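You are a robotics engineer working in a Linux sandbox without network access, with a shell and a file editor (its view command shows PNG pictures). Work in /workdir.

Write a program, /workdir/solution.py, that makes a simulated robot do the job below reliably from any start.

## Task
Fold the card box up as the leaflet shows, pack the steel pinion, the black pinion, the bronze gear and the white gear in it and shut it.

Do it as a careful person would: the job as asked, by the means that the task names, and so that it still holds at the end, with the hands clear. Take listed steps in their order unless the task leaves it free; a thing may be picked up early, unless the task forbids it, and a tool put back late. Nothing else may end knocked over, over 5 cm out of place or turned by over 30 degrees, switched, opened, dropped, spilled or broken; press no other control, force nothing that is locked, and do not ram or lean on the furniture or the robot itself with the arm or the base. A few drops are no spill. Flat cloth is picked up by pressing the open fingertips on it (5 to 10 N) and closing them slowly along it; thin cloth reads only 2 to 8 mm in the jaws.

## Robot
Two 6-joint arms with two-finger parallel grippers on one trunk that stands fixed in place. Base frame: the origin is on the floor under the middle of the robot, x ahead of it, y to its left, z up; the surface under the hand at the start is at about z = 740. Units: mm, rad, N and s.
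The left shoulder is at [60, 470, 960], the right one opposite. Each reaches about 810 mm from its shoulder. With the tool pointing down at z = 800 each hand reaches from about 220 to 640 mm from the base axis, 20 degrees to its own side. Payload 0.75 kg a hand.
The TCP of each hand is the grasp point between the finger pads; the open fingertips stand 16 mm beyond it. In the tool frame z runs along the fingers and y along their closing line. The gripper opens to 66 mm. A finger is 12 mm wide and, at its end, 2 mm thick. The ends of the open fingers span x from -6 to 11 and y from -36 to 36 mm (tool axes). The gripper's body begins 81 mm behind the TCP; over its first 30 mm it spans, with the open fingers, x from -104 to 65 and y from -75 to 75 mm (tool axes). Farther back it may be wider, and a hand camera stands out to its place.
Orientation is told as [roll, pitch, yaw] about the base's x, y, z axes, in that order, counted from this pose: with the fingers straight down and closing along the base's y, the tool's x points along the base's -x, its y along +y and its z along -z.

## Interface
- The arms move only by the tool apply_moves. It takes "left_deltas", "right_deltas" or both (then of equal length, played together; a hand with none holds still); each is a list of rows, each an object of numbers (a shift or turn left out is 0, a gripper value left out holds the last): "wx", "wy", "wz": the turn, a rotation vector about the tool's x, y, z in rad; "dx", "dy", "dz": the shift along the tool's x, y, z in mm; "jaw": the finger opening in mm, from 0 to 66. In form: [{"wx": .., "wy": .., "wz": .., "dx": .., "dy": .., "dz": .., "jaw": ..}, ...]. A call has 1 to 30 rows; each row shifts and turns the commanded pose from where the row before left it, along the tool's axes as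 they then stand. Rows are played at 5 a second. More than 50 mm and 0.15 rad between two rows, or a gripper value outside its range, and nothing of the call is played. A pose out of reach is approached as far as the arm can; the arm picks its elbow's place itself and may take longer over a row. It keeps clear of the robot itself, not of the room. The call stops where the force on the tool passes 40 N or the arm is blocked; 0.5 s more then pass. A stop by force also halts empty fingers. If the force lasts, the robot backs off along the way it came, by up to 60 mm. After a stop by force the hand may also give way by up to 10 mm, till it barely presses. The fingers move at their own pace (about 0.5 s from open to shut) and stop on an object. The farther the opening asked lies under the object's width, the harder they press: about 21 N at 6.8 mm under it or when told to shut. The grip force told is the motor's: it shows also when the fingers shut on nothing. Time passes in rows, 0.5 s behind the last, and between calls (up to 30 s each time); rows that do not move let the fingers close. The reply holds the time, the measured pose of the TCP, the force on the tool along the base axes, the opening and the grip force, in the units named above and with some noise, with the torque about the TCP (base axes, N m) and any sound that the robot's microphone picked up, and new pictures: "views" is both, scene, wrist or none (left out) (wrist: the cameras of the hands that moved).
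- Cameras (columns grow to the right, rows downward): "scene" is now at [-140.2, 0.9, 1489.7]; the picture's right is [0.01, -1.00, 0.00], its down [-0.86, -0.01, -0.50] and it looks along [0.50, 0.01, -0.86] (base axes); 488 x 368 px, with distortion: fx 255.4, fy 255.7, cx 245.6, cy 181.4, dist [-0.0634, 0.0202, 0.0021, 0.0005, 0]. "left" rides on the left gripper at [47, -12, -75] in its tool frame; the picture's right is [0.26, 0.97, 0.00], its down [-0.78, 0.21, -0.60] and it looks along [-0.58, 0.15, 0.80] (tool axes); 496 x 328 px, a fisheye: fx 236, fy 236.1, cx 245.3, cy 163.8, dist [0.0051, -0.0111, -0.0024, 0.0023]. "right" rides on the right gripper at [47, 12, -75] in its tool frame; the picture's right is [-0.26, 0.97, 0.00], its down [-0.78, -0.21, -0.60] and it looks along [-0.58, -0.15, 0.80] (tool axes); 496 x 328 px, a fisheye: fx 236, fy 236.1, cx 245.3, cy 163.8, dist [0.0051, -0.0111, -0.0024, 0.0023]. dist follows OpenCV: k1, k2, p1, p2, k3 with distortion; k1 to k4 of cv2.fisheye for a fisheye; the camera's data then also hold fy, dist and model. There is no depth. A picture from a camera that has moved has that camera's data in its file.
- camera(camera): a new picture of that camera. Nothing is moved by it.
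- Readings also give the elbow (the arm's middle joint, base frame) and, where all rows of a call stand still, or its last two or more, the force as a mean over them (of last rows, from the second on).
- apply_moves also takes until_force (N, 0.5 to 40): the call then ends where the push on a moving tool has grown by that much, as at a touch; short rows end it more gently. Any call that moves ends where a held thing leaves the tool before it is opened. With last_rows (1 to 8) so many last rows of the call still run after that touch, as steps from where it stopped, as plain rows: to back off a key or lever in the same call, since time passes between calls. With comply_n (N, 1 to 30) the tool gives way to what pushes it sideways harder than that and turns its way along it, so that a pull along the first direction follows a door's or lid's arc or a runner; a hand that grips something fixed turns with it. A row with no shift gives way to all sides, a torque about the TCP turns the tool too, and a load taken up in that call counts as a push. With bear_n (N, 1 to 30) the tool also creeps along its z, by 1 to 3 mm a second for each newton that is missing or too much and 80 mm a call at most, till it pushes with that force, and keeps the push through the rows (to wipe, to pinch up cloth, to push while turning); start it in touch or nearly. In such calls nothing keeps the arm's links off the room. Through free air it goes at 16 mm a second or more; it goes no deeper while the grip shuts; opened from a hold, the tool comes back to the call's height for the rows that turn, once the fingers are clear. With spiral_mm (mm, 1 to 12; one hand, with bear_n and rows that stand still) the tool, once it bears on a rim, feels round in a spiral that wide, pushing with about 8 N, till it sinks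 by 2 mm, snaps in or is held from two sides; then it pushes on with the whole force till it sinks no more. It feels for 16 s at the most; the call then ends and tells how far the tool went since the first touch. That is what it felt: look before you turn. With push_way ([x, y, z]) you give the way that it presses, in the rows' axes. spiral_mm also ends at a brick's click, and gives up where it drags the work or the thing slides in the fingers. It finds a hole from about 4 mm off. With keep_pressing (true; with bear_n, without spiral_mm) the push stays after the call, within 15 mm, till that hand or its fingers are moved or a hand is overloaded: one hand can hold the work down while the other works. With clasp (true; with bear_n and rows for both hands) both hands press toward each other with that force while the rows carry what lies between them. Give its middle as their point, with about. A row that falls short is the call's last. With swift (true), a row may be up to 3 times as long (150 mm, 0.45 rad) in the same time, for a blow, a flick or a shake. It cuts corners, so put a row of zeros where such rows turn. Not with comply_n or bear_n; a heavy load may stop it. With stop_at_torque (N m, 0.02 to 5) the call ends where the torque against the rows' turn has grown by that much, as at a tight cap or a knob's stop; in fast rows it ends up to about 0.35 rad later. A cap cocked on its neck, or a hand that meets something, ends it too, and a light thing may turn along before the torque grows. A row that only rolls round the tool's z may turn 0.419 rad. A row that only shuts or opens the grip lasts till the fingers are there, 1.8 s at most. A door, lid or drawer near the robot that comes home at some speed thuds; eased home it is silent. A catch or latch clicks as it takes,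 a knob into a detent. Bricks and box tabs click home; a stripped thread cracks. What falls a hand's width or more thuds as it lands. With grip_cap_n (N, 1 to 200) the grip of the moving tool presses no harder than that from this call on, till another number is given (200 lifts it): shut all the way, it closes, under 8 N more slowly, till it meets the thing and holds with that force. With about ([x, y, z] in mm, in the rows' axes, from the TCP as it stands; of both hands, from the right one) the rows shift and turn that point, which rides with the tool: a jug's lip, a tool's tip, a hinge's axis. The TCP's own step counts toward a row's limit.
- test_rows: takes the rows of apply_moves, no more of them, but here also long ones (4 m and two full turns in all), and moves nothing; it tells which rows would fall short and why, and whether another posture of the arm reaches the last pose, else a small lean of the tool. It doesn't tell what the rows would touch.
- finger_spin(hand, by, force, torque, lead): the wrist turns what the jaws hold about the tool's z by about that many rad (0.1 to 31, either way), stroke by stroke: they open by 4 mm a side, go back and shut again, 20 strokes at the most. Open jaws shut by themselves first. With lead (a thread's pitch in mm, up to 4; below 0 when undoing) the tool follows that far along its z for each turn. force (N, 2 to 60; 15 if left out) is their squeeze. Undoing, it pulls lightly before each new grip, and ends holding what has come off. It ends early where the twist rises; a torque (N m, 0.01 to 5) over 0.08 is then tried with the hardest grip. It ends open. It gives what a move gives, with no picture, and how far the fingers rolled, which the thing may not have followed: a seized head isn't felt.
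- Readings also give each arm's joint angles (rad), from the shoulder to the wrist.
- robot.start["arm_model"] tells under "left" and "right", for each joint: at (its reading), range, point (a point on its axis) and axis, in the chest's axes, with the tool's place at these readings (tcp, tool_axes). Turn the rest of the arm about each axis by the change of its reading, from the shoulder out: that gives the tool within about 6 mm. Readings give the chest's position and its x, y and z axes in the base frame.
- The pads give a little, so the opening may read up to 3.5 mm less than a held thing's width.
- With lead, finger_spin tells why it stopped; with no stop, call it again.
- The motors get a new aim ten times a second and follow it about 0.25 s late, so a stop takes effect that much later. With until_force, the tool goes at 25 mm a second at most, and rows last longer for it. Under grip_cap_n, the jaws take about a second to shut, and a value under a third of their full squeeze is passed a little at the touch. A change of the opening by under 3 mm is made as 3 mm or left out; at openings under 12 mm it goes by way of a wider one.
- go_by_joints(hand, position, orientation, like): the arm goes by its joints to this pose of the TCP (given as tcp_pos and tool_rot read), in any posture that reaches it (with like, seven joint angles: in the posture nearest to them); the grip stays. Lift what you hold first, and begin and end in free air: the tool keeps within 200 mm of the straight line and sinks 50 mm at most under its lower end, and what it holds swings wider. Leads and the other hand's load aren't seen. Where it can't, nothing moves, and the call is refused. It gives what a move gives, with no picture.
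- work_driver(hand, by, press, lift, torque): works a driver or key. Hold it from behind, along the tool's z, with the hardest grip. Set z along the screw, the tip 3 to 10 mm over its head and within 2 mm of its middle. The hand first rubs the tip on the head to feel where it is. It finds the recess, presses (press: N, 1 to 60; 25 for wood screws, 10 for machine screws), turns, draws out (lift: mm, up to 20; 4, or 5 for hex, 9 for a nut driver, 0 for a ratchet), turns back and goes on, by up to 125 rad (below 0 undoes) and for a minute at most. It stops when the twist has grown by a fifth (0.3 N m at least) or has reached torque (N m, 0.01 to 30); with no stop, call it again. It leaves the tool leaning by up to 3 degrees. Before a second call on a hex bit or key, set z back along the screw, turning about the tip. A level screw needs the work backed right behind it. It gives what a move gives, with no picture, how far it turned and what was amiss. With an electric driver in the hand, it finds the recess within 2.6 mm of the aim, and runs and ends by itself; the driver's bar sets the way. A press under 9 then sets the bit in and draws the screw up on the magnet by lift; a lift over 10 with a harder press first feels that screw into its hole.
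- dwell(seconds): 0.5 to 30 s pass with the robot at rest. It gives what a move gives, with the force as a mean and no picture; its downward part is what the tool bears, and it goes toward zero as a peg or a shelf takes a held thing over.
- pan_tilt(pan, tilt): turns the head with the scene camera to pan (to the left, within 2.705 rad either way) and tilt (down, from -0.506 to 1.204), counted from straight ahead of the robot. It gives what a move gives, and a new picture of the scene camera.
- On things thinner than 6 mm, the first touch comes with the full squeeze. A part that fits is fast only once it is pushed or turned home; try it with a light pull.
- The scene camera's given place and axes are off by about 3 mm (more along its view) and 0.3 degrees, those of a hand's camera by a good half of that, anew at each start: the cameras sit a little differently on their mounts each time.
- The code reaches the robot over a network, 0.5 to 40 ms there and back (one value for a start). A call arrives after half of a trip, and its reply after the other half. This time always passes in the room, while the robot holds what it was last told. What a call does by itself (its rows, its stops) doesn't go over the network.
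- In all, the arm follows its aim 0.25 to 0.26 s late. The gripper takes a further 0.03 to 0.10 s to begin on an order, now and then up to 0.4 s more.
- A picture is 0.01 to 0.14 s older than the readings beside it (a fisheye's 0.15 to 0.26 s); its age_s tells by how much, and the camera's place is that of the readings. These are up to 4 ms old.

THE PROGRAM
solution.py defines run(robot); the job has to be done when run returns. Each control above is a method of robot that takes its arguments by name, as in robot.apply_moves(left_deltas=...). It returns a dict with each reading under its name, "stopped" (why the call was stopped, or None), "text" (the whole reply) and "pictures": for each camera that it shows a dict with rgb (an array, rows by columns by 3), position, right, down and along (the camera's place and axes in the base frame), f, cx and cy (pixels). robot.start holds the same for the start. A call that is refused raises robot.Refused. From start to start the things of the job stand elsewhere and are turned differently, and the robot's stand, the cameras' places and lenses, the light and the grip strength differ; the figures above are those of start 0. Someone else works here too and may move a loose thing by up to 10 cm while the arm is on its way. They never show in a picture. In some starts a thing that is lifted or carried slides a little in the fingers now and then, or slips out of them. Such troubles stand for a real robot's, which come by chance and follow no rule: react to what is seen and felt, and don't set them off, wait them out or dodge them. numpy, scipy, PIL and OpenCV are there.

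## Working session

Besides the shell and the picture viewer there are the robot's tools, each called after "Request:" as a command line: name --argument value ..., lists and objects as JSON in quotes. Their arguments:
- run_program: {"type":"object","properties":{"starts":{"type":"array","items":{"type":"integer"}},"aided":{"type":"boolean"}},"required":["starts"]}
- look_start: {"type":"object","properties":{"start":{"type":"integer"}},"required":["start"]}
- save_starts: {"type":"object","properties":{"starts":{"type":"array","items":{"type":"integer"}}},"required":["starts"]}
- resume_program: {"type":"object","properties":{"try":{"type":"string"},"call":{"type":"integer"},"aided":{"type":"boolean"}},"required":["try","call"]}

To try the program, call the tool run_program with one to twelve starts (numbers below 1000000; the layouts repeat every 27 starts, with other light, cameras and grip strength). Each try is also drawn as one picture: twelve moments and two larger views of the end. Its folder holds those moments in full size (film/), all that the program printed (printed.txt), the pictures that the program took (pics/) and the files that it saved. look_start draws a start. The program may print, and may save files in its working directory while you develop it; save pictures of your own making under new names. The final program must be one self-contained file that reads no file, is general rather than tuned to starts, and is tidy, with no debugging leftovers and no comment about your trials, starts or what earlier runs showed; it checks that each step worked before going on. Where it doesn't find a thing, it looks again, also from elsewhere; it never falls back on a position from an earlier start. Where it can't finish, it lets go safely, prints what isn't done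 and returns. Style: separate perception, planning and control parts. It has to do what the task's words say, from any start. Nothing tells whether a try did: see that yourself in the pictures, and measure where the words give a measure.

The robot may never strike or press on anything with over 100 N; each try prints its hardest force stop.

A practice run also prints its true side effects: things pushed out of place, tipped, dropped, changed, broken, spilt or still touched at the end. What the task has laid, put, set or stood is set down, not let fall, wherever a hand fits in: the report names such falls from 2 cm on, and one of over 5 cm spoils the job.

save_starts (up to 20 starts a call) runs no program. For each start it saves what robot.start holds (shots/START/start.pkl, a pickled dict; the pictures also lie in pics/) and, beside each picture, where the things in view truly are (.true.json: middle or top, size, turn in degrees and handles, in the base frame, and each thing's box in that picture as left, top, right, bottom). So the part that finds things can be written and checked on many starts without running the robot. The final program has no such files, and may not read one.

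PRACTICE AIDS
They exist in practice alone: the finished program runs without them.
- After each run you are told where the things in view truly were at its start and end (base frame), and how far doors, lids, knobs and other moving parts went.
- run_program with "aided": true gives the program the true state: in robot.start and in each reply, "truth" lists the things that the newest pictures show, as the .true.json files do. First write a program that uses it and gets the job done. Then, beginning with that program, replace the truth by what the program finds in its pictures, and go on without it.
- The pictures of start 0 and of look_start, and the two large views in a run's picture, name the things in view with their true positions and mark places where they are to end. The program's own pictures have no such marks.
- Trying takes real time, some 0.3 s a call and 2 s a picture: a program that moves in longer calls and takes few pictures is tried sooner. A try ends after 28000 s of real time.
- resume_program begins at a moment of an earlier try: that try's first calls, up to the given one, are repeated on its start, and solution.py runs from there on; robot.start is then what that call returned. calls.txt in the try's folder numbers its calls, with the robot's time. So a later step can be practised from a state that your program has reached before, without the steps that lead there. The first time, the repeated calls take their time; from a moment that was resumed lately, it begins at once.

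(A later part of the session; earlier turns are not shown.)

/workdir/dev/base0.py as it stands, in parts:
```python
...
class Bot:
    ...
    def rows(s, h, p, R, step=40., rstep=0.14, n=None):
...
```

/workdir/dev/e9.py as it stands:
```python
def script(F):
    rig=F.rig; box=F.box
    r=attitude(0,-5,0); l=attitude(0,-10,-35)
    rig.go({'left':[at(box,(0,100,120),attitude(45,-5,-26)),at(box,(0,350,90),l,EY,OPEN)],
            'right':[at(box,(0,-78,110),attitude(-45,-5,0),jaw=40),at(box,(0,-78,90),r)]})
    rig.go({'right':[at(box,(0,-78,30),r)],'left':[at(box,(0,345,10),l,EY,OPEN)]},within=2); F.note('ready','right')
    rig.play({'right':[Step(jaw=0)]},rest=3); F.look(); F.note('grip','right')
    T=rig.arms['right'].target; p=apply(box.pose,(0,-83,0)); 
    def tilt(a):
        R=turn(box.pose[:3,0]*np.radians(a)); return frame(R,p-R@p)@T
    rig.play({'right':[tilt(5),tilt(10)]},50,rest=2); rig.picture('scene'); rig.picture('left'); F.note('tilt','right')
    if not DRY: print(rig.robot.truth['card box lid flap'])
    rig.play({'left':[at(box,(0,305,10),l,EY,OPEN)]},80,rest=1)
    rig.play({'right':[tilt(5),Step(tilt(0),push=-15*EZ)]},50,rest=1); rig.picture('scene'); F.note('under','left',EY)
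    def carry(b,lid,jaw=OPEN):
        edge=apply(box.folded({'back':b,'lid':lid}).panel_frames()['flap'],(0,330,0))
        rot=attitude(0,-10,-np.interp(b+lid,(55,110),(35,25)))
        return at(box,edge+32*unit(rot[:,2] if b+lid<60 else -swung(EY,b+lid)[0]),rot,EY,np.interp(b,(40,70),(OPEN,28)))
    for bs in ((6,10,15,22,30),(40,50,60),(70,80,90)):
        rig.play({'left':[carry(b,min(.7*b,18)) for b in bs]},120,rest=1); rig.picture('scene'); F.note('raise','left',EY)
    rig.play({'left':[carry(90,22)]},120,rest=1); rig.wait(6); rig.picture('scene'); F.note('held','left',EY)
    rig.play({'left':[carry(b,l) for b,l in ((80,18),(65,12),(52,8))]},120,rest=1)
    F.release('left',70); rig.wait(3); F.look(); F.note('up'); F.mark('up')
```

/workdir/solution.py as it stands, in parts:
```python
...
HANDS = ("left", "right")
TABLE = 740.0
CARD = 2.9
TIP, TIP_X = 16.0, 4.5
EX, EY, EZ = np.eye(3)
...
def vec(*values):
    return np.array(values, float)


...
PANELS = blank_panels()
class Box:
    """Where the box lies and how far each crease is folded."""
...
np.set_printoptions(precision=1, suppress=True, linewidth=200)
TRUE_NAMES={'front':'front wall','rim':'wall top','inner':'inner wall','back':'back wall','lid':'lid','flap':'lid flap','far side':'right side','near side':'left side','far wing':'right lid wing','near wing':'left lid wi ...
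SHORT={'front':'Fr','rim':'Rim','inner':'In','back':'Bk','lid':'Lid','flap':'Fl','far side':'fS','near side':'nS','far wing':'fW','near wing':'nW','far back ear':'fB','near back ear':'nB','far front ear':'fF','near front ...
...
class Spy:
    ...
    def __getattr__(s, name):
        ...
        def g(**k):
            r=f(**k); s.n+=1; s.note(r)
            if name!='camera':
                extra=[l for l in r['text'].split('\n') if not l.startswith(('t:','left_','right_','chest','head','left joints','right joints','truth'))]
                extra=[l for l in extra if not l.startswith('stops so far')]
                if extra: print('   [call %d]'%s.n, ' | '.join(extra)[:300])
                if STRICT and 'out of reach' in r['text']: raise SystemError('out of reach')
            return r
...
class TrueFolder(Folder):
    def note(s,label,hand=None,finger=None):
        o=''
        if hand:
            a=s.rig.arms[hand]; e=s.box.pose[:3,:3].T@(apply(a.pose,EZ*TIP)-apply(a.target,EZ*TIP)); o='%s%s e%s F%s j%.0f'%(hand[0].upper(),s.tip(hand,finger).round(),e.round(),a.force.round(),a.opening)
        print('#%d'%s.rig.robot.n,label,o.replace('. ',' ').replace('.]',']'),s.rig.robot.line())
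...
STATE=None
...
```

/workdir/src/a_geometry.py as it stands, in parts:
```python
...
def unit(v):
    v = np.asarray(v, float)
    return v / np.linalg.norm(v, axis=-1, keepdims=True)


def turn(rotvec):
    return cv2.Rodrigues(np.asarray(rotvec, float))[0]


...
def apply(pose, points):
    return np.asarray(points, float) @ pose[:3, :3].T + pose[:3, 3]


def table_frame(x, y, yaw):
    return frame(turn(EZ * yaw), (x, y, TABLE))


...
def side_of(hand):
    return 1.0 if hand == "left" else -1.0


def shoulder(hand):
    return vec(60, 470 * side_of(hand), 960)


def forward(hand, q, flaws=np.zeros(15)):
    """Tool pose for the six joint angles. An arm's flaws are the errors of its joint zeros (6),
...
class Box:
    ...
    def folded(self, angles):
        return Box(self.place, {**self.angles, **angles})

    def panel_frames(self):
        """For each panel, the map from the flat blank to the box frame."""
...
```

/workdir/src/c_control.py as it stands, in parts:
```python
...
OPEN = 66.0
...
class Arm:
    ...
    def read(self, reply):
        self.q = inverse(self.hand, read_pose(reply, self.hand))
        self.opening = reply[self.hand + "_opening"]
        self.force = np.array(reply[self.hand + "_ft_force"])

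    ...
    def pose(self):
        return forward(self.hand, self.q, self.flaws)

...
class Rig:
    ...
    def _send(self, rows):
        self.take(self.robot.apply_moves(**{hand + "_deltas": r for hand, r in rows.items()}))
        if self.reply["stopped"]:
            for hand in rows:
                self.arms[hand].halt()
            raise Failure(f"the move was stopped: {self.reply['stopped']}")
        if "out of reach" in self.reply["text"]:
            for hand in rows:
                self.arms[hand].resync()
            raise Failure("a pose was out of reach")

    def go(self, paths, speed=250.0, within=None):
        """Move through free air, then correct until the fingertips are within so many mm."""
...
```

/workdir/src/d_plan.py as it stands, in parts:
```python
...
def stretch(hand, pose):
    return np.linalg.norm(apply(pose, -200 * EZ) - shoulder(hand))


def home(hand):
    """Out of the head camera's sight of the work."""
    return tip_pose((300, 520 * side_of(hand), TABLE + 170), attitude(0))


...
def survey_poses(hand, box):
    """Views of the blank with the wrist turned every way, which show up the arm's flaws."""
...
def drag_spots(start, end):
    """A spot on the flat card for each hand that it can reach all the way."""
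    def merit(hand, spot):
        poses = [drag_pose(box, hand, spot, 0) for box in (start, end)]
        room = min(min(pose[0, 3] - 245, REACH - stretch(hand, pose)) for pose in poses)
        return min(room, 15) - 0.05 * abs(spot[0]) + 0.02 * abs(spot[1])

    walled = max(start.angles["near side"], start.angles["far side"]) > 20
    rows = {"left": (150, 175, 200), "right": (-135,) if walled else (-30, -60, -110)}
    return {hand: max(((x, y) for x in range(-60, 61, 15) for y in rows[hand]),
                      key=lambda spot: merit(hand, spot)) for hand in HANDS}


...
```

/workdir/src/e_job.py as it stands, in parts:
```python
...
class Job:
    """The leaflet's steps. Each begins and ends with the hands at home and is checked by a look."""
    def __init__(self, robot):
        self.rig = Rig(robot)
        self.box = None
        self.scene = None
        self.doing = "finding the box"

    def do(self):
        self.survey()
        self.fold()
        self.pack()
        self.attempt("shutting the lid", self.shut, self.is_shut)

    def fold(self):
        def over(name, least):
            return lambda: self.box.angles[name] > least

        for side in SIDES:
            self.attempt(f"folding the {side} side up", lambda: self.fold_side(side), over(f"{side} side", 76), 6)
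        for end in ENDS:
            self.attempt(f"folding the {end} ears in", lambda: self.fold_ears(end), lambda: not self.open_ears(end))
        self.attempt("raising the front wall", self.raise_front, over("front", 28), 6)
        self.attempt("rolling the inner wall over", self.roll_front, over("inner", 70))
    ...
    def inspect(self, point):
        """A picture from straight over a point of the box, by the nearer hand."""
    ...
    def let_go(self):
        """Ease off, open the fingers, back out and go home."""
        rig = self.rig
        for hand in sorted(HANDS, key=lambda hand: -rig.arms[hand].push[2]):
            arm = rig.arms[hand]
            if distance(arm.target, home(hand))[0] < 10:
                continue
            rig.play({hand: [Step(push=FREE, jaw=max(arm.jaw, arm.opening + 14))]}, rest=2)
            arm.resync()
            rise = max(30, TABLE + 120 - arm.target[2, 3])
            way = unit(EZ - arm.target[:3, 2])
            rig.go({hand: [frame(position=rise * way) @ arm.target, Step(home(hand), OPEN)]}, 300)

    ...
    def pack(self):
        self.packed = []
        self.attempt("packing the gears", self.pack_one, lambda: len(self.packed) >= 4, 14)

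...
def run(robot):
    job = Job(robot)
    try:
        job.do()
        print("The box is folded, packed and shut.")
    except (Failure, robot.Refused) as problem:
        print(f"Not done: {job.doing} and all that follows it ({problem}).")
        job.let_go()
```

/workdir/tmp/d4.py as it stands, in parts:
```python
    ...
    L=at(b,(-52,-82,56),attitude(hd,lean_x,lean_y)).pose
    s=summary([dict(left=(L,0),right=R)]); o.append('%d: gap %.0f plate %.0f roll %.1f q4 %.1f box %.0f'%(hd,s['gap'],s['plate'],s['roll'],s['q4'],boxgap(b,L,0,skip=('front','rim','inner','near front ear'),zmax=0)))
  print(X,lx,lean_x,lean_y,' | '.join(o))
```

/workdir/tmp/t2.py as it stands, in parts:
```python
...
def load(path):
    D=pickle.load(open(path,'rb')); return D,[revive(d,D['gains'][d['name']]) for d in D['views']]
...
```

```bash
cd /workdir && head -c 3000 runs/053_start0/printed.txt; echo; tail -5 runs/053_start0/calls.txt | cut -c1-300; python3 -c "
import pickle
s=pickle.load(open('shots/0/start.pkl','rb')); print(s.keys()); print(s['text'][:1500])
import json,glob
print(glob.glob('shots/0/pics/*'))
t=json.load(open(glob.glob('shots/0/pics/*scene*.true.json')[0])); 
for x in (t if isinstance(t,list) else t['things']): print(str(x)[:330])
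"; cat dev/e13.py
```

```text
#294 behind  box(373,19,741|-1.0 t0) ~Bk=39 Lid=7 Fl=61 ~fW=85
#296 push L[  1 100 166] e[1 2 0] F[-8  6  1] j10 box(373,19,741|-1.1 t0) Bk=76 Lid=13 Fl=61 fW=85
#298 push L[  3  56 157] e[ 3  3 -0] F[-9  9  2] j10 box(373,19,741|-1.1 t0) Bk=90 Lid=16 Fl=61 fW=85
#303 creased  box(373,18,741|-1.1 t0) Bk=42 Lid=8 Fl=61 fW=85
== state creased at call 303
#307 ready L[ -1 154  59] e[-0 -0  0] F[-4  2 -3] j56 box(374,21,741|-1.1 t0) Bk=44 Lid=8 ~Fl=61 fW=85
#309 up L[-1 74 97] e[2 3 0] F[-8  6  5] j56 box(375,17,741|-1.8 t0) Bk=90 Lid=13 ~Fl=61 fW=85
#311 lower L[-2 52 92] e[-1 -1  3] F[-9 11  6] j56 box(373,18,743|-1.8 t1) Bk=90 Lid=40 ~Fl=61 fW=85
#313 lower L[-2 46 88] e[-1 -2  3] F[ 1  5 -5] j56 box(373,17,742|-1.8 t0) Bk=90 Lid=49 Fl=61 ~fW=85
#315 lower L[-2 43 84] e[-1 -2  4] F[-0  5 -5] j56 box(373,17,742|-2.1 t0) Bk=90 Lid=54 Fl=61 ~fW=85
#317 lower L[-1 40 79] e[-1 -2  4] F[-0  6 -4] j54 box(373,17,741|-2.1 t0) Bk=90 Lid=61 Fl=61 ~fW=85
#319 unstop L[-1 41 80] e[-0 -1  4] F[ 1 -0 -6] j53 box(373,17,741|-2.1 t0) Bk=90 Lid=60 Fl=61 ~fW=85
== state lowered at call 319
#321 over R[ -2 -21 115] e[-0 -2  2] F[2 3 4] j66 box(374,17,741|-2.4 t0) Bk=90 Lid=61 Fl=61 fW=87
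#324 tuck R[ -2 -25 102] e[-0 -2 -1] F[10 11 -1] j56 box(374,16,741|-2.0 t0) Bk=90 Lid=68 Fl=63 fW=87
#327 tuck R[ -2 -32  97] e[ 1 -6 -2] F[11  8 -2] j40 box(376,18,742|-2.4 t0) Bk=90 Lid=73 Fl=96 fW=87
#330 tuck R[ -1 -35  91] e[ 3 -2  9] F[ 2 -0  5] j40 box(377,19,742|-2.5 t0) Bk=89 Lid=75 Fl=97 fW=87
== state tucked at call 330
#332 pressed R[ -8 -37  53] e[-2 -3 -3] F[ 6 10 20] j9 box(379,16,741|-1.7 t0) Bk=88 Lid=95 Fl=85 ~fW=87
#336 free  box(378,15,741|-1.4 t0) Bk=88 Lid=95 Fl=85 fW=88
#338 later  box(378,15,741|-1.4 t0) Bk=88 Lid=95 Fl=85 fW=88
== state shut at call 338
#341 end  box(378,15,741|-1.4 t0) Bk=88 Lid=95 Fl=85 ~fW=88
== state end at call 341

337 582.4 s dwell
338 582.4 s camera
339 582.5 s camera
340 582.5 s camera
341 582.5 s camera
dict_keys(['stopped', 'text', 't', 'left_tcp_pos', 'left_tool_rot', 'left_ft_force', 'left_torque', 'left_opening', 'left_grip_force', 'left_joint angles', 'left_elbow', 'right_tcp_pos', 'right_tool_rot', 'right_ft_force', 'right_torque', 'right_opening', 'right_grip_force', 'right_joint angles', 'right_elbow', 'chest position', 'chest axes', 'head pan, tilt', 'pictures', 'arm_model'])
t: 0.0
left_tcp_pos: [364.8, 205.2, 1048.9]
left_tool_rot: [0.009, 0.007, 0.0]
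left_ft_force: [0.4, -0.6, 1.7]
left_torque: [0.03, 0.07, -0.01]
left_opening: 66.0
left_grip_force: 0.0
left_joint angles: [0.716, 0.157, 0.0, 1.407, 0.0, 1.588, 0.714]
left_elbow: [140.0, 400.1, 1247.1]
right_tcp_pos: [344.3, -80.1, 1009.1]
right_tool_rot: [-0.009, 0.011, 0.003]
right_ft_force: [0.1, 0.8, -0.4]
right_torque: [0.03, 0.02, -0.02]
right_opening: 66.0
right_grip_force: 0.0
right_joint angles: [0.939, 0.454, 0.0, 1.1, 0.005, 1.602, 0.935]
right_elbow: [169.0, -321.2, 1203.0]
chest position: [0.1, 0.0, 960.1]
chest axes: [[1.0, -0.0002, 0.0], [0.0002, 1.0, 0.0], [0.0, 0.0, 1.0]]
head pan, tilt: [0.014, 1.044]
['shots/0/pics/000_scene.png', 'shots/0/pics/000_left.json', 'shots/0/pics/000_left.png', 'shots/0/pics/000_scene.json', 'shots/0/pics/000_scene.true.json', 'shots/0/pics/000_right.true.json', 'shots/0/pics/000_right.png', 'shots/0/pics/000_left.true.json', 'shots/0/pics/000_right.json']
{'name': 'card box', 'centre': [381.0, 28.0, 741.0], 'size': [163.0, 163.0, 3.0], 'yaw': 0.0, 'tilt': 0, 'foot_top_z': [740.0, 743.0], 'box': [217, 143, 265, 182]}
{'name': 'steel pinion', 'centre': [606.0, 103.0, 749.0], 'size': [44.0, 44.0, 19.0], 'yaw': -39.0, 'tilt': 0, 'foot_top_z': [740.0, 759.0], 'box': [219, 110, 231, 119]}
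{'name': 'card box inside', 'top': [381.0, 29.0, 743.0], 'size': [136.0, 126.0], 'yaw': 0.0}
{'name': 'black pinion', 'centre': [591.0, 231.0, 749.0], 'size': [39.0, 39.0, 19.0], 'yaw': 88.0, 'tilt': 0, 'foot_top_z': [740.0, 759.0], 'box': [188, 112, 198, 121]}
{'name': 'bronze gear', 'centre': [583.0, 299.0, 749.0], 'size': [47.0, 47.0, 19.0], 'yaw': -73.0, 'tilt': 0, 'foot_top_z': [740.0, 759.0], 'box': [170, 113, 182, 123]}
{'name': 'white gear', 'centre': [583.0, -101.0, 749.0], 'size': [49.0, 49.0, 19.0], 'yaw': 9.0, 'tilt': 0, 'foot_top_z': [740.0, 759.0], 'box': [269, 114, 282, 125]}
{'name': 'card box front wall', 'centre': [380.0, -81.0, 741.0], 'moves': 'turns', 'axis': [-1.0, 0.01, 0.0], 'pivot': [381.0, -54.0, 741.0], 'now': -0.0, 'shut_open': [90.0, 0.0], 'box': [265, 143, 281, 183]}
{'name': 'card box wall top', 'centre': [380.0, -110.0, 741.0], 'moves': 'turns', 'axis': [-1.0, 0.01, 0.0], 'pivot': [380.0, -107.0, 741.0], 'now': -0.0, 'shut_open': [90.0, 0.0], 'box': [280, 145, 283, 181]}
{'name': 'card box inner wall', 'centre': [380.0, -140.0, 741.0], 'handles': [[380.0, -158.0, 741.0]], 'moves': 'turns', 'axis': [-1.0, 0.01, 0.0], 'pivot': [380.0, -114.0, 741.0], 'now': -0.0, 'shut_open': [90.0, 0.0], 'box': [281, 145, 298, 181]}
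{'name': 'card box left front ear', 'centre': [272.0, -79.0, 741.0], 'handles': [[283.0, -102.0, 741.0]], 'moves': 'turns', 'axis': [-1.0, 0.01, 0.0], 'pivot': [272.0, -50.0, 741.0], 'now': -0.0, 'shut_open': [90.0, 0.0], 'box': [264, 182, 282, 196]}
{'name': 'card box left side', 'centre': [273.0, 29.0, 741.0], 'moves': 'turns', 'axis': [0.01, 1.0, 0.0], 'pivot': [300.0, 28.0, 741.0], 'now': -0.0, 'shut_open': [90.0, 0.0], 'box': [217, 181, 264, 196]}
{'name': 'card box right front ear', 'centre': [488.0, -81.0, 741.0], 'handles': [[484.0, -103.0, 741.0]], 'moves': 'turns', 'axis': [-1.0, 0.01, 0.0], 'pivot': [489.0, -51.0, 741.0], 'now': -0.0, 'shut_open': [90.0, 0.0], 'box': [264, 134, 280, 144]}
{'name': 'card box lid', 'centre': [383.0, 239.0, 741.0], 'moves': 'turns', 'axis': [1.0, -0.01, 0.0], 'pivot': [382.0, 162.0, 741.0], 'now': 0.0, 'shut_open': [90.0, 0.0], 'box': [158, 142, 207, 179]}
{'name': 'card box back wall', 'centre': [382.0, 136.0, 741.0], 'moves': 'turns', 'axis': [1.0, -0.01, 0.0], 'pivot': [382.0, 109.0, 741.0], 'now': -0.0, 'shut_open': [90.0, 0.0], 'box': [201, 142, 221, 181]}
{'name': 'card box right side', 'centre': [489.0, 27.0, 741.0], 'moves': 'turns', 'axis': [-0.01, -1.0, 0.0], 'pivot': [463.0, 27.0, 741.0], 'now': -0.0, 'shut_open': [90.0, 0.0], 'box': [222, 132, 264, 144]}
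{'name': 'card box left lid wing', 'centre': [285.0, 243.0, 741.0], 'handles': [[269.0, 256.0, 741.0]], 'moves': 'turns', 'axis': [0.01, 1.0, 0.0], 'pivot': [306.0, 240.0, 741.0], 'now': 0.0, 'shut_open': [90.0, 0.0], 'box': [160, 178, 200, 190]}
HIDE={n for n in PANELS if 'side' in n or 'ear' in n or n in('front','rim','inner')}
G=[]
def flap(F,upto=110):
    rig=F.rig; box=F.box; a0=box.angles
    def grip(phi,jaw,d=24):
        b=box.folded({'flap':phi,'back':a0['back']-np.interp(phi,(40,upto),(0,9)),'lid':a0['lid']-np.interp(phi,(40,upto),(0,7))}); P=b.panel_frames()['flap']
        lam=np.radians(np.interp(phi,(20,upto),(0,25)))
        z=-P[:3,:3]@(EY*np.cos(lam)-EX*np.sin(lam)); y=P[:3,2]*-1
        st=at(box,apply(P,(0,287.4+d,1.45)),np.array([np.cross(y,z),y,z]).T,jaw=jaw)
        if DRY: G.append((phi,round(min(v.min() for k,v in panel_gap(b,apply(st.pose,hand_cloud(4))).items() if k!='flap'))))
        return st
    p0=a0['flap']
    rig.go({'left':[grip(p0+15,50,85),grip(p0,50)]},within=3); F.note('near')
    rig.play({'left':[Step(jaw=0)]},rest=3); rig.picture('scene'); F.note('grip','left')
    for b0,b1 in ((p0,50),(50,upto)):
        rig.play({'left':[grip(a,0) for a in np.linspace(b0,b1,7)[1:]]},150,rest=1); rig.picture('scene'); F.note('twist','left')
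    rig.wait(6)
    rig.play({'left':[grip(a,0) for a in np.linspace(upto,64,5)[1:]]},200)
    rig.play({'left':[grip(64,30),grip(64,30),grip(64,30,85)]},150)
    rig.go({'left':[at(box,(0,300,230),attitude(0,-5,-30)),at(box,(0,330,170),attitude(0,-5,-40))]})
    F.look({'flap':65}); F.note('flap'); F.mark('flap')

def behind(box,b,l,s,jaw,gap=0,lean=42,push=FREE):
    L=box.folded({'back':b,'lid':l}).panel_frames()['lid']
    return at(box,apply(L,(0,134.6+s,-gap)),attitude(0,-5,-lean),-EY,jaw,push)
def crease(F):
    rig=F.rig; box=F.box; b0,l0=box.angles['back'],box.angles['lid']
    rig.go({'left':[behind(box,b0,l0,200,10,55,55),behind(box,b0,l0,115,10,35,55)]},within=4); F.look(); F.note('behind')
    for ps in (((b0,l0,115,10,0,55),(55,16,115,10,0,50),(68,24,115,10,0,45)),((72,42,115,10,0,40),)):
        rig.play({'left':[behind(box,*p) for p in ps]},120,rest=1); F.look({'back':ps[-1][0],'lid':ps[-1][1]}); F.note('push','left',-EY)
    rig.wait(5)
    rig.play({'left':[behind(box,60,32,115,10,0,45),behind(box,46,24,115,10,10,50),behind(box,46,24,115,10,70,50)]},150)
    h=leaning('right',26)
    rig.play({'right':[Step(push=FREE),at(box,(0,-20,80),h),at(box,(0,-130,100),attitude(-45,-5,35))]},150); rig.wait(1); F.look({'back':46,'lid':24}); F.note('creased'); F.mark('creased')
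def shut(F):
    rig=F.rig; box=F.box; b0,l0=box.angles['back'],box.angles['lid']
    stop=attitude(0,-5,45)
    rig.go({'right':[at(box,(0,-115,80),stop,EY,0),at(box,(0,-95,42),stop,EY,0),at(box,(0,-83,42),stop,EY,0)],'left':[behind(box,b0,l0,70,56,45,60),behind(box,b0,l0,40,56,12,60)]},within=2); F.look(); F.note('ready','left',-EY)
    def corner(l,s=45,r=40,push=FREE):
        P=box.folded({'back':90,'lid':l}).panel_frames()
        I=apply(P['lid'],(0,134.6+s,0)); O=apply(P['back'],(0,81.5+r,0)); c=I-O
        return at(box,I,attitude(0,-5,-np.degrees(np.arctan2(c[2],-c[1]))),-EY,np.linalg.norm(c),push)
    rig.play({'left':[behind(box,b,l0+(b-b0)*12/(90-b0),40+(b-b0)*4/(90-b0),56,0,60) for b in np.linspace(b0,88,5)]},70,rest=1); F.look({'back':90,'lid':l0+12}); F.note('up','left',-EY)
    for l in (max(l0+13,40),50,57,64):
        rig.play({'left':[corner(l,push=-8*EY)],'right':[Step(push=7*EY)]},40,rest=1); F.look({'lid':l}); F.note('lower','left',-EY)
    rig.play({'left':[Step(push=FREE)],'right':[Step(push=FREE),at(box,(0,-125,70),stop,EY,0)]},100); F.look(); F.note('unstop','left',-EY)
    F.mark('lowered')
    box=F.box
    def straddle(l,phi,gap=0,s=116,d=28):
        P=box.folded({'back':90,'lid':l,'flap':phi}).panel_frames()
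        I=apply(P['lid'],(0,134.6+s,-gap)); O=apply(P['flap'],(0,287.4+d,-gap)); c=I-O
        return at(box,I,attitude(0,-5,np.degrees(np.arctan2(c[2],c[1]))),EY,min(OPEN,np.linalg.norm(c)))
    rig.go({'right':[at(box,(0,-120,170),attitude(0,-5,10)),straddle(64,60,25),straddle(64,60,6)]},within=3); F.look(); F.note('over','right',EY)
    for ps in (((66,65),),((66,80),(67,95),(68,110)),((73,110),(77,108))):
        rig.play({'right':[straddle(*p) for p in ps]},40,rest=2); F.look({'lid':ps[-1][0],'flap':ps[-1][1]}); rig.picture('right'); F.note('tuck','right',EY)
    F.mark('tucked')
    top=lambda l,lean,jaw,push=FREE: at(box,apply(box.folded({'back':90,'lid':l}).panel_frames()['lid'],(0,134.6+116,0)),attitude(0,-5,lean),EY,jaw,push)
    rig.play({'right':[top(77,22,56),top(77,4,56),top(78,4,10),top(90,4,10,-15*EZ)]},40,rest=2); F.look({'lid':90,'flap':90}); F.note('pressed','right',EY)
    rig.wait(6)
    rig.go({'left':[frame(position=(0,60,50))@rig.arms['left'].target]}); F.release('right',80); F.look(); F.note('free'); rig.wait(20); F.look(); F.note('later'); F.mark('shut')

def script(F):
    rig=F.rig
    if DRY:
        F.look({**{n:90 for n in HIDE},'back':36,'lid':7,'flap':61,'near wing':85,'far wing':85},(372,14,0))
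        rig.go({'right':[at(F.box,(0,10,3),leaning('right',26),jaw=0)],'left':[at(F.box,(0,330,170),attitude(0,0,-40))]}); rig.log=[]
    crease(F); shut(F)
```

```bash
cd /workdir && cat > dev/dbg.py <<'EOF'
# ---- dev helpers
import pickle, json, os, time, sys, traceback
np.set_printoptions(precision=1, suppress=True, linewidth=200)
TRUE_NAMES={'front':'front wall','rim':'wall top','inner':'inner wall','back':'back wall','lid':'lid','flap':'lid flap','far side':'right side','near side':'left side','far wing':'right lid wing','near wing':'left lid wing','far back ear':'right back ear','near back ear':'left back ear','far front ear':'right front ear','near front ear':'left front ear'}
SHORT={'front':'Fr','rim':'Rim','inner':'In','back':'Bk','lid':'Lid','flap':'Fl','far side':'fS','near side':'nS','far wing':'fW','near wing':'nW','far back ear':'fB','near back ear':'nB','far front ear':'fF','near front ear':'nF'}
GEARS=('steel pinion','black pinion','bronze gear','white gear')
DRY=False
def ints(v): return '('+','.join('%.0f'%x for x in v).replace('-0,','0,').replace('-0)','0)')+')'
class Spy:
    """counts calls, keeps the truth, writes log.txt"""
    def __init__(s, robot, n=0):
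        s.r=robot; s.n=n; s.start=robot.start; s.Refused=robot.Refused; s.truth={}; s.fresh=set(); s.note(robot.start); s.job=None
        s.f=open('log.txt','w'); s.last={}; s.t=0; s.pending=None; s.pics=0
    def log(s,*a): s.flush(); print(*a,file=s.f,flush=True)
    def note(s, r):
        s.t=r.get('t',0)
        if 'truth' in r:
            s.fresh=set()
            for t in r['truth']: s.truth[t['name']]=t; s.fresh.add(t['name'])
    def where(s):
        f=sys._getframe(2); o=[]
        while f:
            if isinstance(f.f_locals.get('self'),Job) and f.f_code.co_name not in('attempt','do','fold','<lambda>'): o.append('%s:%d'%(f.f_code.co_name,f.f_lineno))
            f=f.f_back
        return '<'.join(o[:2])
    def flush(s):
        if not s.pending: return
        (head,hands,extra),s.pending=s.pending,None; job=s.job; o=head
        P=table_frame(*s.place()) if 'card box' in s.truth else job.box.pose if job.box is not None else np.eye(4)
        for h in hands:
            a=job.rig.arms[h]; inv=np.linalg.inv(P); t=apply(inv@a.pose,(TIP_X,0,TIP)); g=apply(inv@a.target,(TIP_X,0,TIP))
            o+=' %s%s e%s F%s j%.0f'%(h[0].upper(),ints(t),ints(t-g),ints(a.force),a.opening)
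        print(o,s.changes(),extra,file=s.f,flush=True)
    def __getattr__(s, name):
        f=getattr(s.r,name)
        def g(**k):
            s.flush(); w=s.where(); r=f(**k); s.n+=1; s.note(r)
            extra=[l for l in r['text'].split('\n') if not l.startswith(('t:','left_','right_','chest','head','truth','stops so far'))] if name!='camera' else []
            if name=='camera': s.pics+=1; name_='pic %s'%k['camera']
            else: name_=name if name!='apply_moves' else ''
            s.pending=('#%d %s %s'%(s.n,w,name_),[h for h in HANDS if h+'_deltas' in k or (name=='dwell' and s.job.rig.arms[h].pose[2,3]<TABLE+160)],' | '.join(extra)[:200])
            return r
        return g
    def angles(s):
        return {k:s.truth['card box '+v]['now'] for k,v in TRUE_NAMES.items() if 'card box '+v in s.truth}
    def place(s):
        t=s.truth['card box']; c=np.array(t['centre'][:2]); yaw=np.radians(t['yaw'])
        A=[(0,0)];B=[c]
        for n,p in (('front wall',(0,-81.5)),('back wall',(0,81.5)),('left side',(-81.5,0)),('right side',(81.5,0))):
            if 'card box '+n in s.fresh: A.append(p); B.append(s.truth['card box '+n]['pivot'][:2])
        if len(A)>2:
            A=np.array(A,float);B=np.array(B,float);a,b=A-A.mean(0),B-B.mean(0); yaw=np.arctan2((a[:,0]*b[:,1]-a[:,1]*b[:,0]).sum(),(a*b).sum())
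            c=B.mean(0)-turn(EZ*yaw)[:2,:2]@A.mean(0)
        return vec(*c,yaw)
    def state(s):
        if 'card box' not in s.truth: return {}
        t=s.truth['card box']; p=s.place()
        o={'box':(p[0],p[1],np.degrees(p[2]),t.get('tilt',0))}
        o.update({SHORT[k]:(v,) for k,v in s.angles().items()})
        o.update({g[:2]:(*s.truth[g]['centre'],s.truth[g].get('tilt',0)) for g in GEARS if g in s.truth})
        return o
    def changes(s):
        o=[]
        for k,v in s.state().items():
            if k not in s.last or np.abs(np.subtract(v,s.last[k])).max()>=1.5: s.last[k]=v; o.append(k+(ints(v) if len(v)>1 else '=%.0f'%v))
        return ' '.join(o)
class Traced(Job):
    def __init__(s,robot):
        super().__init__(robot); robot.job=s; s.spy=robot; s.counts={}
    def save(s,name):
        d={k:v for k,v in s.__dict__.items() if k not in('rig','spy','scene','box','counts')}
        pickle.dump(dict(n=s.spy.n,job=d,box=(s.box.place,s.box.angles),arms={h:dict(a.__dict__) for h,a in s.rig.arms.items()},
            rig={k:v for k,v in s.rig.__dict__.items() if k not in('robot','arms','reply')},truth=s.spy.truth),open('state_%03d.pkl'%s.spy.n,'wb'))
        s.spy.log('== %d t%.0f %s'%(s.spy.n,s.spy.t,name))
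    def load(s,st):
        s.__dict__.update(st['job']); s.box=Box(*st['box']); s.rig.__dict__.update(st['rig']); s.spy.truth={**st['truth'],**s.spy.truth}
        for h,a in s.rig.arms.items(): a.__dict__.update(st['arms'][h])
    def attempt(s,name,action,done,*a,**k):
        def traced():
            s.save(name); s.counts[name]=s.counts.get(name,0)+1
            if name==STOP_AT: raise KeyboardInterrupt
            try: action()
            except Failure as e: s.spy.log('!! ',e); raise
        super().attempt(name,traced,done,*a,**k)
    def look(s,*a,**k):
        try: return super().look(*a,**k)
        finally:
            true=s.spy.angles(); b=s.box; o='   LOOK (%.0f,%.0f,%.1f)'%(*b.place[:2],np.degrees(b.place[2]))
            if true: d=b.place-s.spy.place(); o+=' err(%.1f,%.1f,%.1f)'%(*d[:2],np.degrees(d[2]))
            s.spy.log(o,' '.join('%s=%.0f%s'%(SHORT[k],v,'[%+.0f]'%(v-true[k]) if k in true and abs(v-true[k])>3 else '') for k,v in b.angles.items() if abs(v)>0.5 or abs(true.get(k,0))>3))
STOP_AT=None
def script(job):
    if STATE: job.look(); job.fold(); job.pack(); job.close()
    else: job.do()
def run(robot):
    import base64
    st=pickle.loads(base64.b64decode(STATE)) if STATE else None
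    spy=Spy(robot,st['n'] if st else 0); job=Traced(spy); t0=time.time()
    if st: job.load(st)
    try: script(job); print('DONE')
    except KeyboardInterrupt: print('stopped at',STOP_AT)
    except (Failure,robot.Refused) as e: print('Not done:',job.doing,e); job.give_up()
    except Exception: print(traceback.format_exc()[-900:])
    spy.log('end'); 
    if job.box is not None: job.save('end')
    print('calls',spy.n,'pics',spy.pics,'t %.0f real %.0f'%(spy.t,time.time()-t0),{k.split(' ',1)[1]:v for k,v in job.counts.items() if v>1})

def hand_cloud(jaw):
    P=[]
    def box(x0,x1,y0,y1,z0,z1,s=8):
        g=[np.linspace(a,b,max(2,int(abs(b-a)/s)+1)) for a,b in((x0,x1),(y0,y1),(z0,z1))]
        G=np.stack(np.meshgrid(*g,indexing='ij'),-1); m=np.zeros(G.shape[:3],bool); m[[0,-1]]=1; m[:,[0,-1]]=1; m[:,:,[0,-1]]=1; P.append(G[m])
    for z in np.linspace(16,-75,24):
        x0=np.interp(-z,[-16,52],[0,-30]); x1=np.interp(-z,[-16,52],[9,28]); yi=np.interp(-z,[-16,55],[0,5]); yo=np.interp(-z,[-16,30,55],[2,21,25])
        for s in (1,-1): box(x0,x1,s*(jaw/2+yi),s*(jaw/2+yo),z,z,6)
    box(-30,20,-76,76,-75,-125); box(-104,-45,-25,25,-88,-132); box(38,62,-25,25,-71,-92); box(-35,35,-35,35,-125,-230); box(-70,-30,-20,20,-110,-140)
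    return np.vstack(P)
EOF
cat > dev/dry.py <<'EOF'
# offline kinematic dry run: python3 dev/dry.py [filter] [x y yaw]
import sys,glob,pickle,functools
exec(''.join(open(f).read() for f in sorted(glob.glob('/workdir/src/*.py')))); exec(open('/workdir/dev/dbg.py').read())
DRY=True; STATE=None; hand_cloud=functools.lru_cache(None)(hand_cloud)
ONLY=sys.argv[1] if len(sys.argv)>1 else ''
def arm_cloud(h,q,jaw):
    T=forward(h,q); C=hand_cloud(round(jaw/4)*4); P=apply(T,C); w=T[:3,3]-200*T[:3,2]
    r=turn(EZ*-side_of(h)*q[0])@turn(EY*q[1]); e=shoulder(h)+r@vec(59.5,0,300)
    u=unit(e-w); a=unit(np.cross(u,EZ)); b=np.cross(u,a); s=np.arange(0,300,15)[:,None,None]; t=(np.arange(8)*np.pi/4)[None,:,None]
    F=(w+u*s+32*(a*np.cos(t)+b*np.sin(t))).reshape(-1,3)
    return np.vstack([P,F]),np.r_[C[:,2],np.full(len(F),-300)]
def panel_gap(box,P):
    out={}; Fr=box.panel_frames()
    for n,(_,_,_,o) in PANELS.items():
        L=apply(np.linalg.inv(box.pose@Fr[n]),P); o=np.array(o); lo,hi=np.r_[o.min(0),0],np.r_[o.max(0),CARD]
        out[n]=np.linalg.norm(np.maximum(0,np.maximum(lo-L,L-hi)),axis=1)
    return out
class DryRig(Rig):
    def __init__(s):
        super().__init__(type('R',(),dict(start=pickle.load(open('/workdir/shots/0/start.pkl','rb')),n=0))()); s.time=0; s.calls=0
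        for a in s.arms.values():
            def aim_for(q,push,a=a,f=a.aim_for):
                r=f(q,push); a.q=q.copy(); a.trace=getattr(a,'trace',[])+[q.copy()]; return r
            a.aim_for=aim_for
    def _send(s,rows):
        n=max(len(getattr(s.arms[h],'trace',[])) for h in rows); m=len(next(iter(rows.values()))); s.time+=m/5+0.6; s.calls+=1
        log=[{h:((a.trace[k],rows[h][min(m-1,k*m//n)]['jaw']) if h in rows else (a.q,a.jaw)) for h,a in s.arms.items()} for k in range(n)]
        for h in rows:
            if not all(0<=r['jaw']<=66 for r in rows[h]) or len(rows[h])>30: print('BAD ROWS',len(rows[h]),max(r['jaw'] for r in rows[h]))
        for a in s.arms.values(): a.trace=[]; a.opening=max(a.jaw,20 if s.gear else 0)
        s.reply=dict(stopped=None,text='')
        f=sys._getframe(1); o=[]
        while f:
            if isinstance(f.f_locals.get('self'),Job) and f.f_code.co_name not in('attempt','do','fold','<lambda>'): o.append('%s:%d'%(f.f_code.co_name,f.f_lineno))
            f=f.f_back
        if ONLY not in s.job.doing: return
        box=s.job.shown or s.job.box
        hh=pl=tb=999; reach=0; near={}; q4=[9,0]; roll=0; leaf=0
        for row in log:
            C={h:arm_cloud(h,*row[h]) for h in HANDS}
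            hh=min(hh,cKDTree(C['left'][0]).query(C['right'][0],distance_upper_bound=60)[0].min())
            for h in rows:
                P,z=C[h]
                pl=min(pl,np.maximum(P[:,0]-165,P[:,2]-845).min()); tb=min(tb,P[z<-30,2].min()-740); q=row[h][0]
                T=forward(h,q); reach=max(reach,stretch(h,T)); q4=[min(q4[0],q[4]),max(q4[1],q[4])]; roll=max(roll,abs(q[3]),abs(q[5])); leaf=max(leaf,P[:,0].max())
                for n,d in panel_gap(box,P).items():
                    for part,m in (('t',z>-20),('B',z<=-20)):
                        if d[m].min()<(4 if part=='t' else 10): k=h[0]+part+':'+SHORT.get(n,n); near[k]=min(near.get(k,99),d[m].min())
        bad=[t for t,c in (('hands %.0f'%hh,hh<25),('plate %.0f'%pl,pl<15),('table %.0f'%tb,tb<12),('reach %.0f'%reach,reach>585),('q4 %.2f-%.2f'%tuple(q4),q4[0]<.4 or q4[1]>2.1),('roll %.2f'%roll,roll>2.8),('xmax %.0f'%leaf,leaf>620)) if c]
        if bad or near: print('  ','<'.join(o[:2]),' '.join(bad),'|',' '.join('%s=%.0f'%kv for kv in near.items()))
    gear=False
    def wait(s,t): s.time+=t
    def turn_head(s,*a): pass
    def picture(s,n): return None
class DryJob(Job):
    def __init__(s): 
        Job.__init__(s,type('R',(),dict(start=pickle.load(open('/workdir/shots/0/start.pkl','rb'))))()); s.rig=DryRig(); s.rig.job=s; s.shown=None
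    def attempt(s,name,action,done,*a):
        s.doing=name; s.unsure={}; print(name,'t %.0f calls %d'%(s.rig.time,s.rig.calls))
        try: action()
        except Failure as e: print('FAILURE',e)
        s.shown=s.box.folded(s.unsure); s.let_go(); s.look(s.unsure); s.shown=None
    def look(s,unsure=None):
        s.box=s.box.folded(unsure or {})
        if any('side' in n or 'ear' in n for n in unsure or {}): s.inspect((0,70*(1 if s.box.place[1]>0 else -1),0))
    def clear_gears(s): pass
if __name__=='__main__':
    J=DryJob(); J.box=Box((float(sys.argv[2]),float(sys.argv[3]),np.radians(float(sys.argv[4]))) if len(sys.argv)>2 else (381,28,0))
    J.doing='survey'; J.rig.go({h:[home(h)] for h in HANDS})
    for h in HANDS:
        for p in survey_poses(h,J.box): J.rig.go({h:[p]},300)
        J.rig.go({h:[home(h)]},300)
    J.fold()
    for g in ((540,400),(500,-420),(540,330),(550,-330)):
        g=vec(*g); find_gears=lambda v,b:[g]; J.sort_gears=lambda v:([],[g]); J.rig.gear=True; J.packed=getattr(J,'packed',[])
        J.attempt('packing',J.pack_one,None)
    J.rig.gear=False; J.close(); print('t %.0f calls %d'%(J.rig.time,J.rig.calls))
EOF
python3 - <<'EOF'
import re
p='/workdir/src/e_job.py'; s=open(p).read()
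s=s.replace('''        self.doing = "finding the box"
''','''        self.doing = "finding the box"
        self.unsure = {}
        self.packed = []
''')
s=s.replace('''        self.pack()
        self.attempt("shutting the lid", self.shut, self.is_shut)
''','''        self.pack()
        self.close()

    def close(self):
        self.attempt("shutting the lid", self.shut, self.is_shut)

    def give_up(self):
        try:
            self.let_go()
        except Failure as problem:
            print(f"The hands could not be drawn back ({problem}).")
''')
s=s.replace('''        self.packed = []
        self.attempt("packing''','''        self.attempt("packing''')
s=s.replace("        job.let_go()\n","        job.give_up()\n")
s=s.replace("jaw=max(arm.jaw, arm.opening + 14))","jaw=min(OPEN, max(arm.jaw, arm.opening + 14)))")
open(p,'w').write(s)
EOF
echo "" > dev/full.py; time python3 dev/dry.py
```

```text
folding the near side up t 69 calls 23
   drag:1061<bring:1048  | lt:Lid=2 rt:Fr=2
   drag:1069<bring:1048  | lt:Lid=2 rt:Fr=2
   drag:1070<bring:1048  | lt:Lid=2 rt:Fr=2
   hold:1025<fold_side:1209  | lt:floor=2
   hold:1026<fold_side:1209  | lt:floor=2
   pry:1174<fold_side:1210 hands 22 | lt:floor=2
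   pry:1177<fold_side:1210 hands 20 | lt:floor=2 rt:nS=4
   pry:1179<fold_side:1210 hands 20 | rt:nS=4
   pry:1179<fold_side:1210 hands 21 | 
   pry:1179<fold_side:1210 hands 22 | 
   pry:1179<fold_side:1210 hands 21 | 
   pry:1179<fold_side:1210 hands 22 | 
   pry:1179<fold_side:1210 hands 22 | 
   pry:1179<fold_side:1210 hands 22 | 
   pry:1189<fold_side:1210 hands 22 | lt:floor=2
   fold_side:1212  | lt:floor=2 rt:nS=3
   fold_side:1216 hands 19 | lt:floor=2
   fold_side:1219 hands 18 | 
   let_go:1035  | lt:floor=2
folding the far side up t 157 calls 57
   drag:1061<bring:1048  | lt:Lid=2 rt:Fr=4 rt:Rim=2 rt:In=3
   drag:1069<bring:1048  | lt:Lid=2 rt:Rim=4 rt:In=2 lt:Bk=2 lt:floor=2
   drag:1070<bring:1048  | lt:floor=2 lt:Bk=3
   hold:1025<fold_side:1209  | lt:floor=2
   hold:1026<fold_side:1209  | lt:floor=2
   pry:1174<fold_side:1210  | lt:floor=2
   pry:1177<fold_side:1210  | lt:floor=2 rt:fS=3
   pry:1179<fold_side:1210  | rt:fS=4
   pry:1189<fold_side:1210  | lt:floor=2
   fold_side:1212  | lt:floor=2 rt:fS=2
   fold_side:1216 hands 21 | lt:floor=2
   fold_side:1219 hands 20 | 
   let_go:1035 hands 23 | 
   let_go:1035  | lt:floor=2
folding the front ears in t 245 calls 91
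   drag:1061<bring:1048  | lt:Lid=2 rt:Fr=4 rt:Rim=2 rt:In=3
   drag:1069<bring:1048  | lt:Lid=2 rt:Fr=2 rt:Rim=2
   drag:1070<bring:1048  | lt:Lid=2 rt:Fr=2
   hold:1025<fold_ears:1239  | lt:floor=2
   hold:1026<fold_ears:1239  | lt:floor=2
   twist:1228<fold_ears:1247  | rt:nF=0
   twist:1229<fold_ears:1247 hands 23 | rt:nF=0
   twist:1231<fold_ears:1247 hands 23 | 
   twist:1228<fold_ears:1247  | rt:fF=0
   twist:1229<fold_ears:1247  | rt:fF=0
   let_go:1035  | lt:floor=2
folding the back ears in t 337 calls 122
   drag:1061<bring:1048  | lt:Lid=2 rt:Fr=4 rt:Rim=2 rt:In=3
   drag:1069<bring:1048  | lt:Lid=2 rt:Fr=2 rt:Rim=3 rB:fF=0 rt:fF=2 rt:floor=2 lt:Fl=2
   drag:1070<bring:1048  | lt:Lid=4 lt:Fl=2 rt:floor=2 rB:fF=0
   hold:1023<fold_ears:1239  | rB:fF=4 rB:nF=4
   hold:1025<fold_ears:1239  | rt:floor=2 rB:fF=2 rB:nF=2
   hold:1026<fold_ears:1239  | rt:floor=2 rB:fF=2 rB:nF=2
   twist:1228<fold_ears:1247  | lt:nB=0
   twist:1229<fold_ears:1247 hands 23 | lt:nB=0
   twist:1231<fold_ears:1247 hands 23 | 
   twist:1228<fold_ears:1247  | lt:fB=0
   twist:1229<fold_ears:1247  | lt:fB=0
   let_go:1035  | rt:floor=2 rB:fF=0 rB:nF=0
raising the front wall t 431 calls 153
   hold:1023<raise_front:1260  | lB:fB=4 lB:nB=4
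   hold:1025<raise_front:1260  | lt:floor=2 lB:fB=1 lB:nB=1
   hold:1026<raise_front:1260  | lt:floor=2 lB:fB=1 lB:nB=1
   pry:1172<raise_front:1261  | rt:In=3
   pry:1174<raise_front:1261  | lt:floor=2 lB:fB=3 lB:nB=3
   pry:1177<raise_front:1261  | rt:In=2 lt:floor=2 lB:fB=7 lB:nB=7
   pry:1179<raise_front:1261  | rt:In=3
   pry:1189<raise_front:1261  | lt:floor=2 lB:fB=7 lB:nB=7
   raise_front:1263  | rt:In=3
   raise_front:1264 hands 20 | 
   let_go:1035  | lt:floor=2 lB:fB=7 lB:nB=7
rolling the inner wall over t 494 calls 185
   hold:1023<roll_front:1277  | lB:fB=4 lB:nB=4
   hold:1025<roll_front:1277  | lt:floor=2 lB:fB=1 lB:nB=1
   hold:1026<roll_front:1277  | lt:floor=2 lB:fB=1 lB:nB=1
   roll_front:1278  | rt:In=0 rB:In=9
   roll_front:1279 hands 25 | rt:In=0 rB:In=0 rt:Fr=0 rt:Rim=0 rB:Rim=0 rB:Fr=2
   roll_front:1289 hands 19 | rt:Fr=0 rB:Fr=4 rt:Rim=0 rB:Rim=2 rt:In=0 rB:In=0 lt:floor=2 lB:fB=1 lB:nB=1
   roll_front:1289 hands 16 | rt:Fr=0 rt:Rim=0 rB:Rim=7 rt:In=0 rB:In=0 lt:floor=2 lB:fB=1 lB:nB=1
   roll_front:1289 hands 15 | rt:Fr=1 rt:Rim=0 rt:In=0 rB:In=0 lt:floor=2 lB:fB=1 lB:nB=1
   roll_front:1289 hands 20 | rt:Rim=3 rt:In=0 rB:In=0 lt:floor=2 lB:fB=1 lB:nB=1
   roll_front:1289  | rt:In=1 rB:In=0 lt:floor=2 lB:fB=1 lB:nB=1
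   roll_front:1289  | rt:In=2 rB:In=0 lt:floor=2 lB:fB=1 lB:nB=1
   roll_front:1290  | rt:In=2 rB:In=0 lt:floor=2 lB:fB=1 lB:nB=1 rB:Rim=0 rt:Rim=0 rB:Fr=2 rt:Fr=0
   roll_front:1292  | rt:Fr=1 rt:Rim=2 rt:In=0 rB:In=0
   let_go:1035  | lt:floor=2 lB:fB=0 lB:nB=0
pressing the tabs home t 536 calls 202
   seat_tabs:1298  | rt:Rim=2 rt:In=2
   seat_tabs:1300  | rt:Rim=2 rt:In=2
   seat_tabs:1300  | rt:Rim=2 rt:In=2
   seat_tabs:1300  | rt:Rim=2 rt:In=2
   seat_tabs:1300  | rt:Rim=2 rt:In=2
   let_go:1035  | rt:Rim=2 rt:In=2
raising the back wall t 554 calls 210
   raise_back:1309  | rt:Fr=0 rt:Rim=0 rt:In=0 rB:fF=10
   raise_back:1321  | rt:In=0 rt:Fr=0 rt:Rim=0 rt:fF=2 rB:fF=10
   raise_back:1323  | rt:Fr=0 rt:Rim=0 rt:In=0 rB:fF=10
   raise_back:1325  | rt:Fr=0 rt:Rim=0 rt:In=0 rB:fF=10
   let_go:1035  | rt:Fr=3 rt:In=3
folding the near wing t 595 calls 224
   hold:1025<fold_wing:1336  | rt:floor=2
   hold:1026<fold_wing:1336  | rt:floor=2
   twist:1228<fold_wing:1338  | lt:nW=0 lB:nW=9
   twist:1229<fold_wing:1338  | lt:nW=0 lB:nW=9 lB:Fl=0 lB:Lid=8
   twist:1229<fold_wing:1338  | lt:Lid=3 lB:Lid=5 lt:Fl=2 lB:Fl=0
   twist:1231<fold_wing:1338  | lB:Lid=10 lB:Fl=0
   let_go:1035  | rt:floor=2
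folding the far wing t 644 calls 240
   hold:1025<fold_wing:1336  | rt:floor=2
   hold:1026<fold_wing:1336  | rt:floor=2
   twist:1228<fold_wing:1338  | lt:fW=0 lB:fW=9
   twist:1229<fold_wing:1338 q4 0.40-1.13 | lt:fW=0 lB:fW=9 lB:Fl=0 lB:Lid=5 lt:Lid=4 lt:Fl=4
   twist:1229<fold_wing:1338 q4 0.36-0.36 | lt:Lid=1 lB:Lid=3 lt:Fl=1 lB:Fl=0
   twist:1231<fold_wing:1338  | lB:Lid=6 lB:Fl=0
   let_go:1035  | rt:floor=2
folding the flap t 686 calls 254
   hold:1025<fold_flap:1345  | rt:floor=2
   hold:1026<fold_flap:1345  | rt:floor=2
   twist:1228<fold_flap:1347  | lt:Fl=0
   twist:1229<fold_flap:1347  | lt:Fl=0 lt:Lid=0 lB:nW=0 lB:Lid=5 lB:Fl=6
   twist:1229<fold_flap:1347  | lt:Lid=0 lB:Lid=0 lt:Fl=0 lB:Fl=2 lB:nW=0
   twist:1231<fold_flap:1347  | lt:Lid=0 lB:Lid=6 lt:Fl=0 lB:Fl=7 lB:nW=0
   twist:1232<fold_flap:1347  | lt:Fl=0
   let_go:1035  | rt:floor=2
packing t 727 calls 268
   pick:1078<pack_one:1149 xmax 630 | 
   pick:1082<pack_one:1149 xmax 630 | 
   pick:1083<pack_one:1149 xmax 630 | 
   pick:1084<pack_one:1149 xmax 630 | 
   pick:1085<pack_one:1149 xmax 630 | 
FAILURE the left arm cannot reach [513.  11. 794.]
   let_go:1035 xmax 630 | 
   let_go:1039 xmax 625 | 
packing t 739 calls 275
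FAILURE the right arm cannot reach [513.  -7. 794.]
packing t 751 calls 282
   pick:1078<pack_one:1149 xmax 631 | 
   pick:1082<pack_one:1149 xmax 631 | 
   pick:1083<pack_one:1149 xmax 631 | 
   pick:1084<pack_one:1149 xmax 631 | 
   pick:1085<pack_one:1149 xmax 631 | 
FAILURE the left arm cannot reach [513.  11. 794.]
   let_go:1035 xmax 631 | 
   let_go:1039 xmax 626 | 
packing t 763 calls 289
   pick:1078<pack_one:1149 xmax 641 | 
   pick:1082<pack_one:1149 xmax 641 | 
   pick:1083<pack_one:1149 xmax 641 | 
   pick:1084<pack_one:1149 xmax 641 | 
   pick:1085<pack_one:1149 xmax 641 | 
FAILURE the right arm cannot reach [513.  -7. 794.]
   let_go:1035 xmax 641 | 
   let_go:1039 xmax 636 | 
shutting the lid t 775 calls 296
   shut:1364<close:917 table 9 | lB:Lid=0 lB:Fl=1 rt:Fr=0 rt:Rim=4
   shut:1366<close:917  | lt:Lid=0 lB:Lid=0 lB:Fl=0 lB:fW=0
   shut:1369<close:917  | lt:Lid=0 lB:Lid=0 lB:Fl=0 lB:fW=0 rt:Fr=0 rt:Rim=4 lB:Bk=9
   shut:1369<close:917  | lB:Bk=10 lB:Lid=0 lB:Fl=0 lB:fW=0 rt:Fr=0 rt:Rim=4
   shut:1369<close:917  | lB:Lid=0 lB:Fl=0 lB:fW=0 rt:Fr=0 rt:Rim=4
   shut:1369<close:917  | lB:Lid=0 lB:Fl=0 lB:fW=0 rt:Fr=0 rt:Rim=4
   shut:1370<close:917  | lB:Lid=0 lB:Fl=0 lB:fW=0 rt:Fr=0 rt:Rim=4
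   shut:1376<close:917  | rt:Rim=0 rt:In=2 rt:Fr=3
   shut:1379<close:917  | lB:Lid=0 lB:Fl=0 lB:fW=0
   let_go:1035<close:917  | rt:Lid=0
t 824 calls 314
real	0m15.675s
user	0m15.448s
sys	0m0.135s
```

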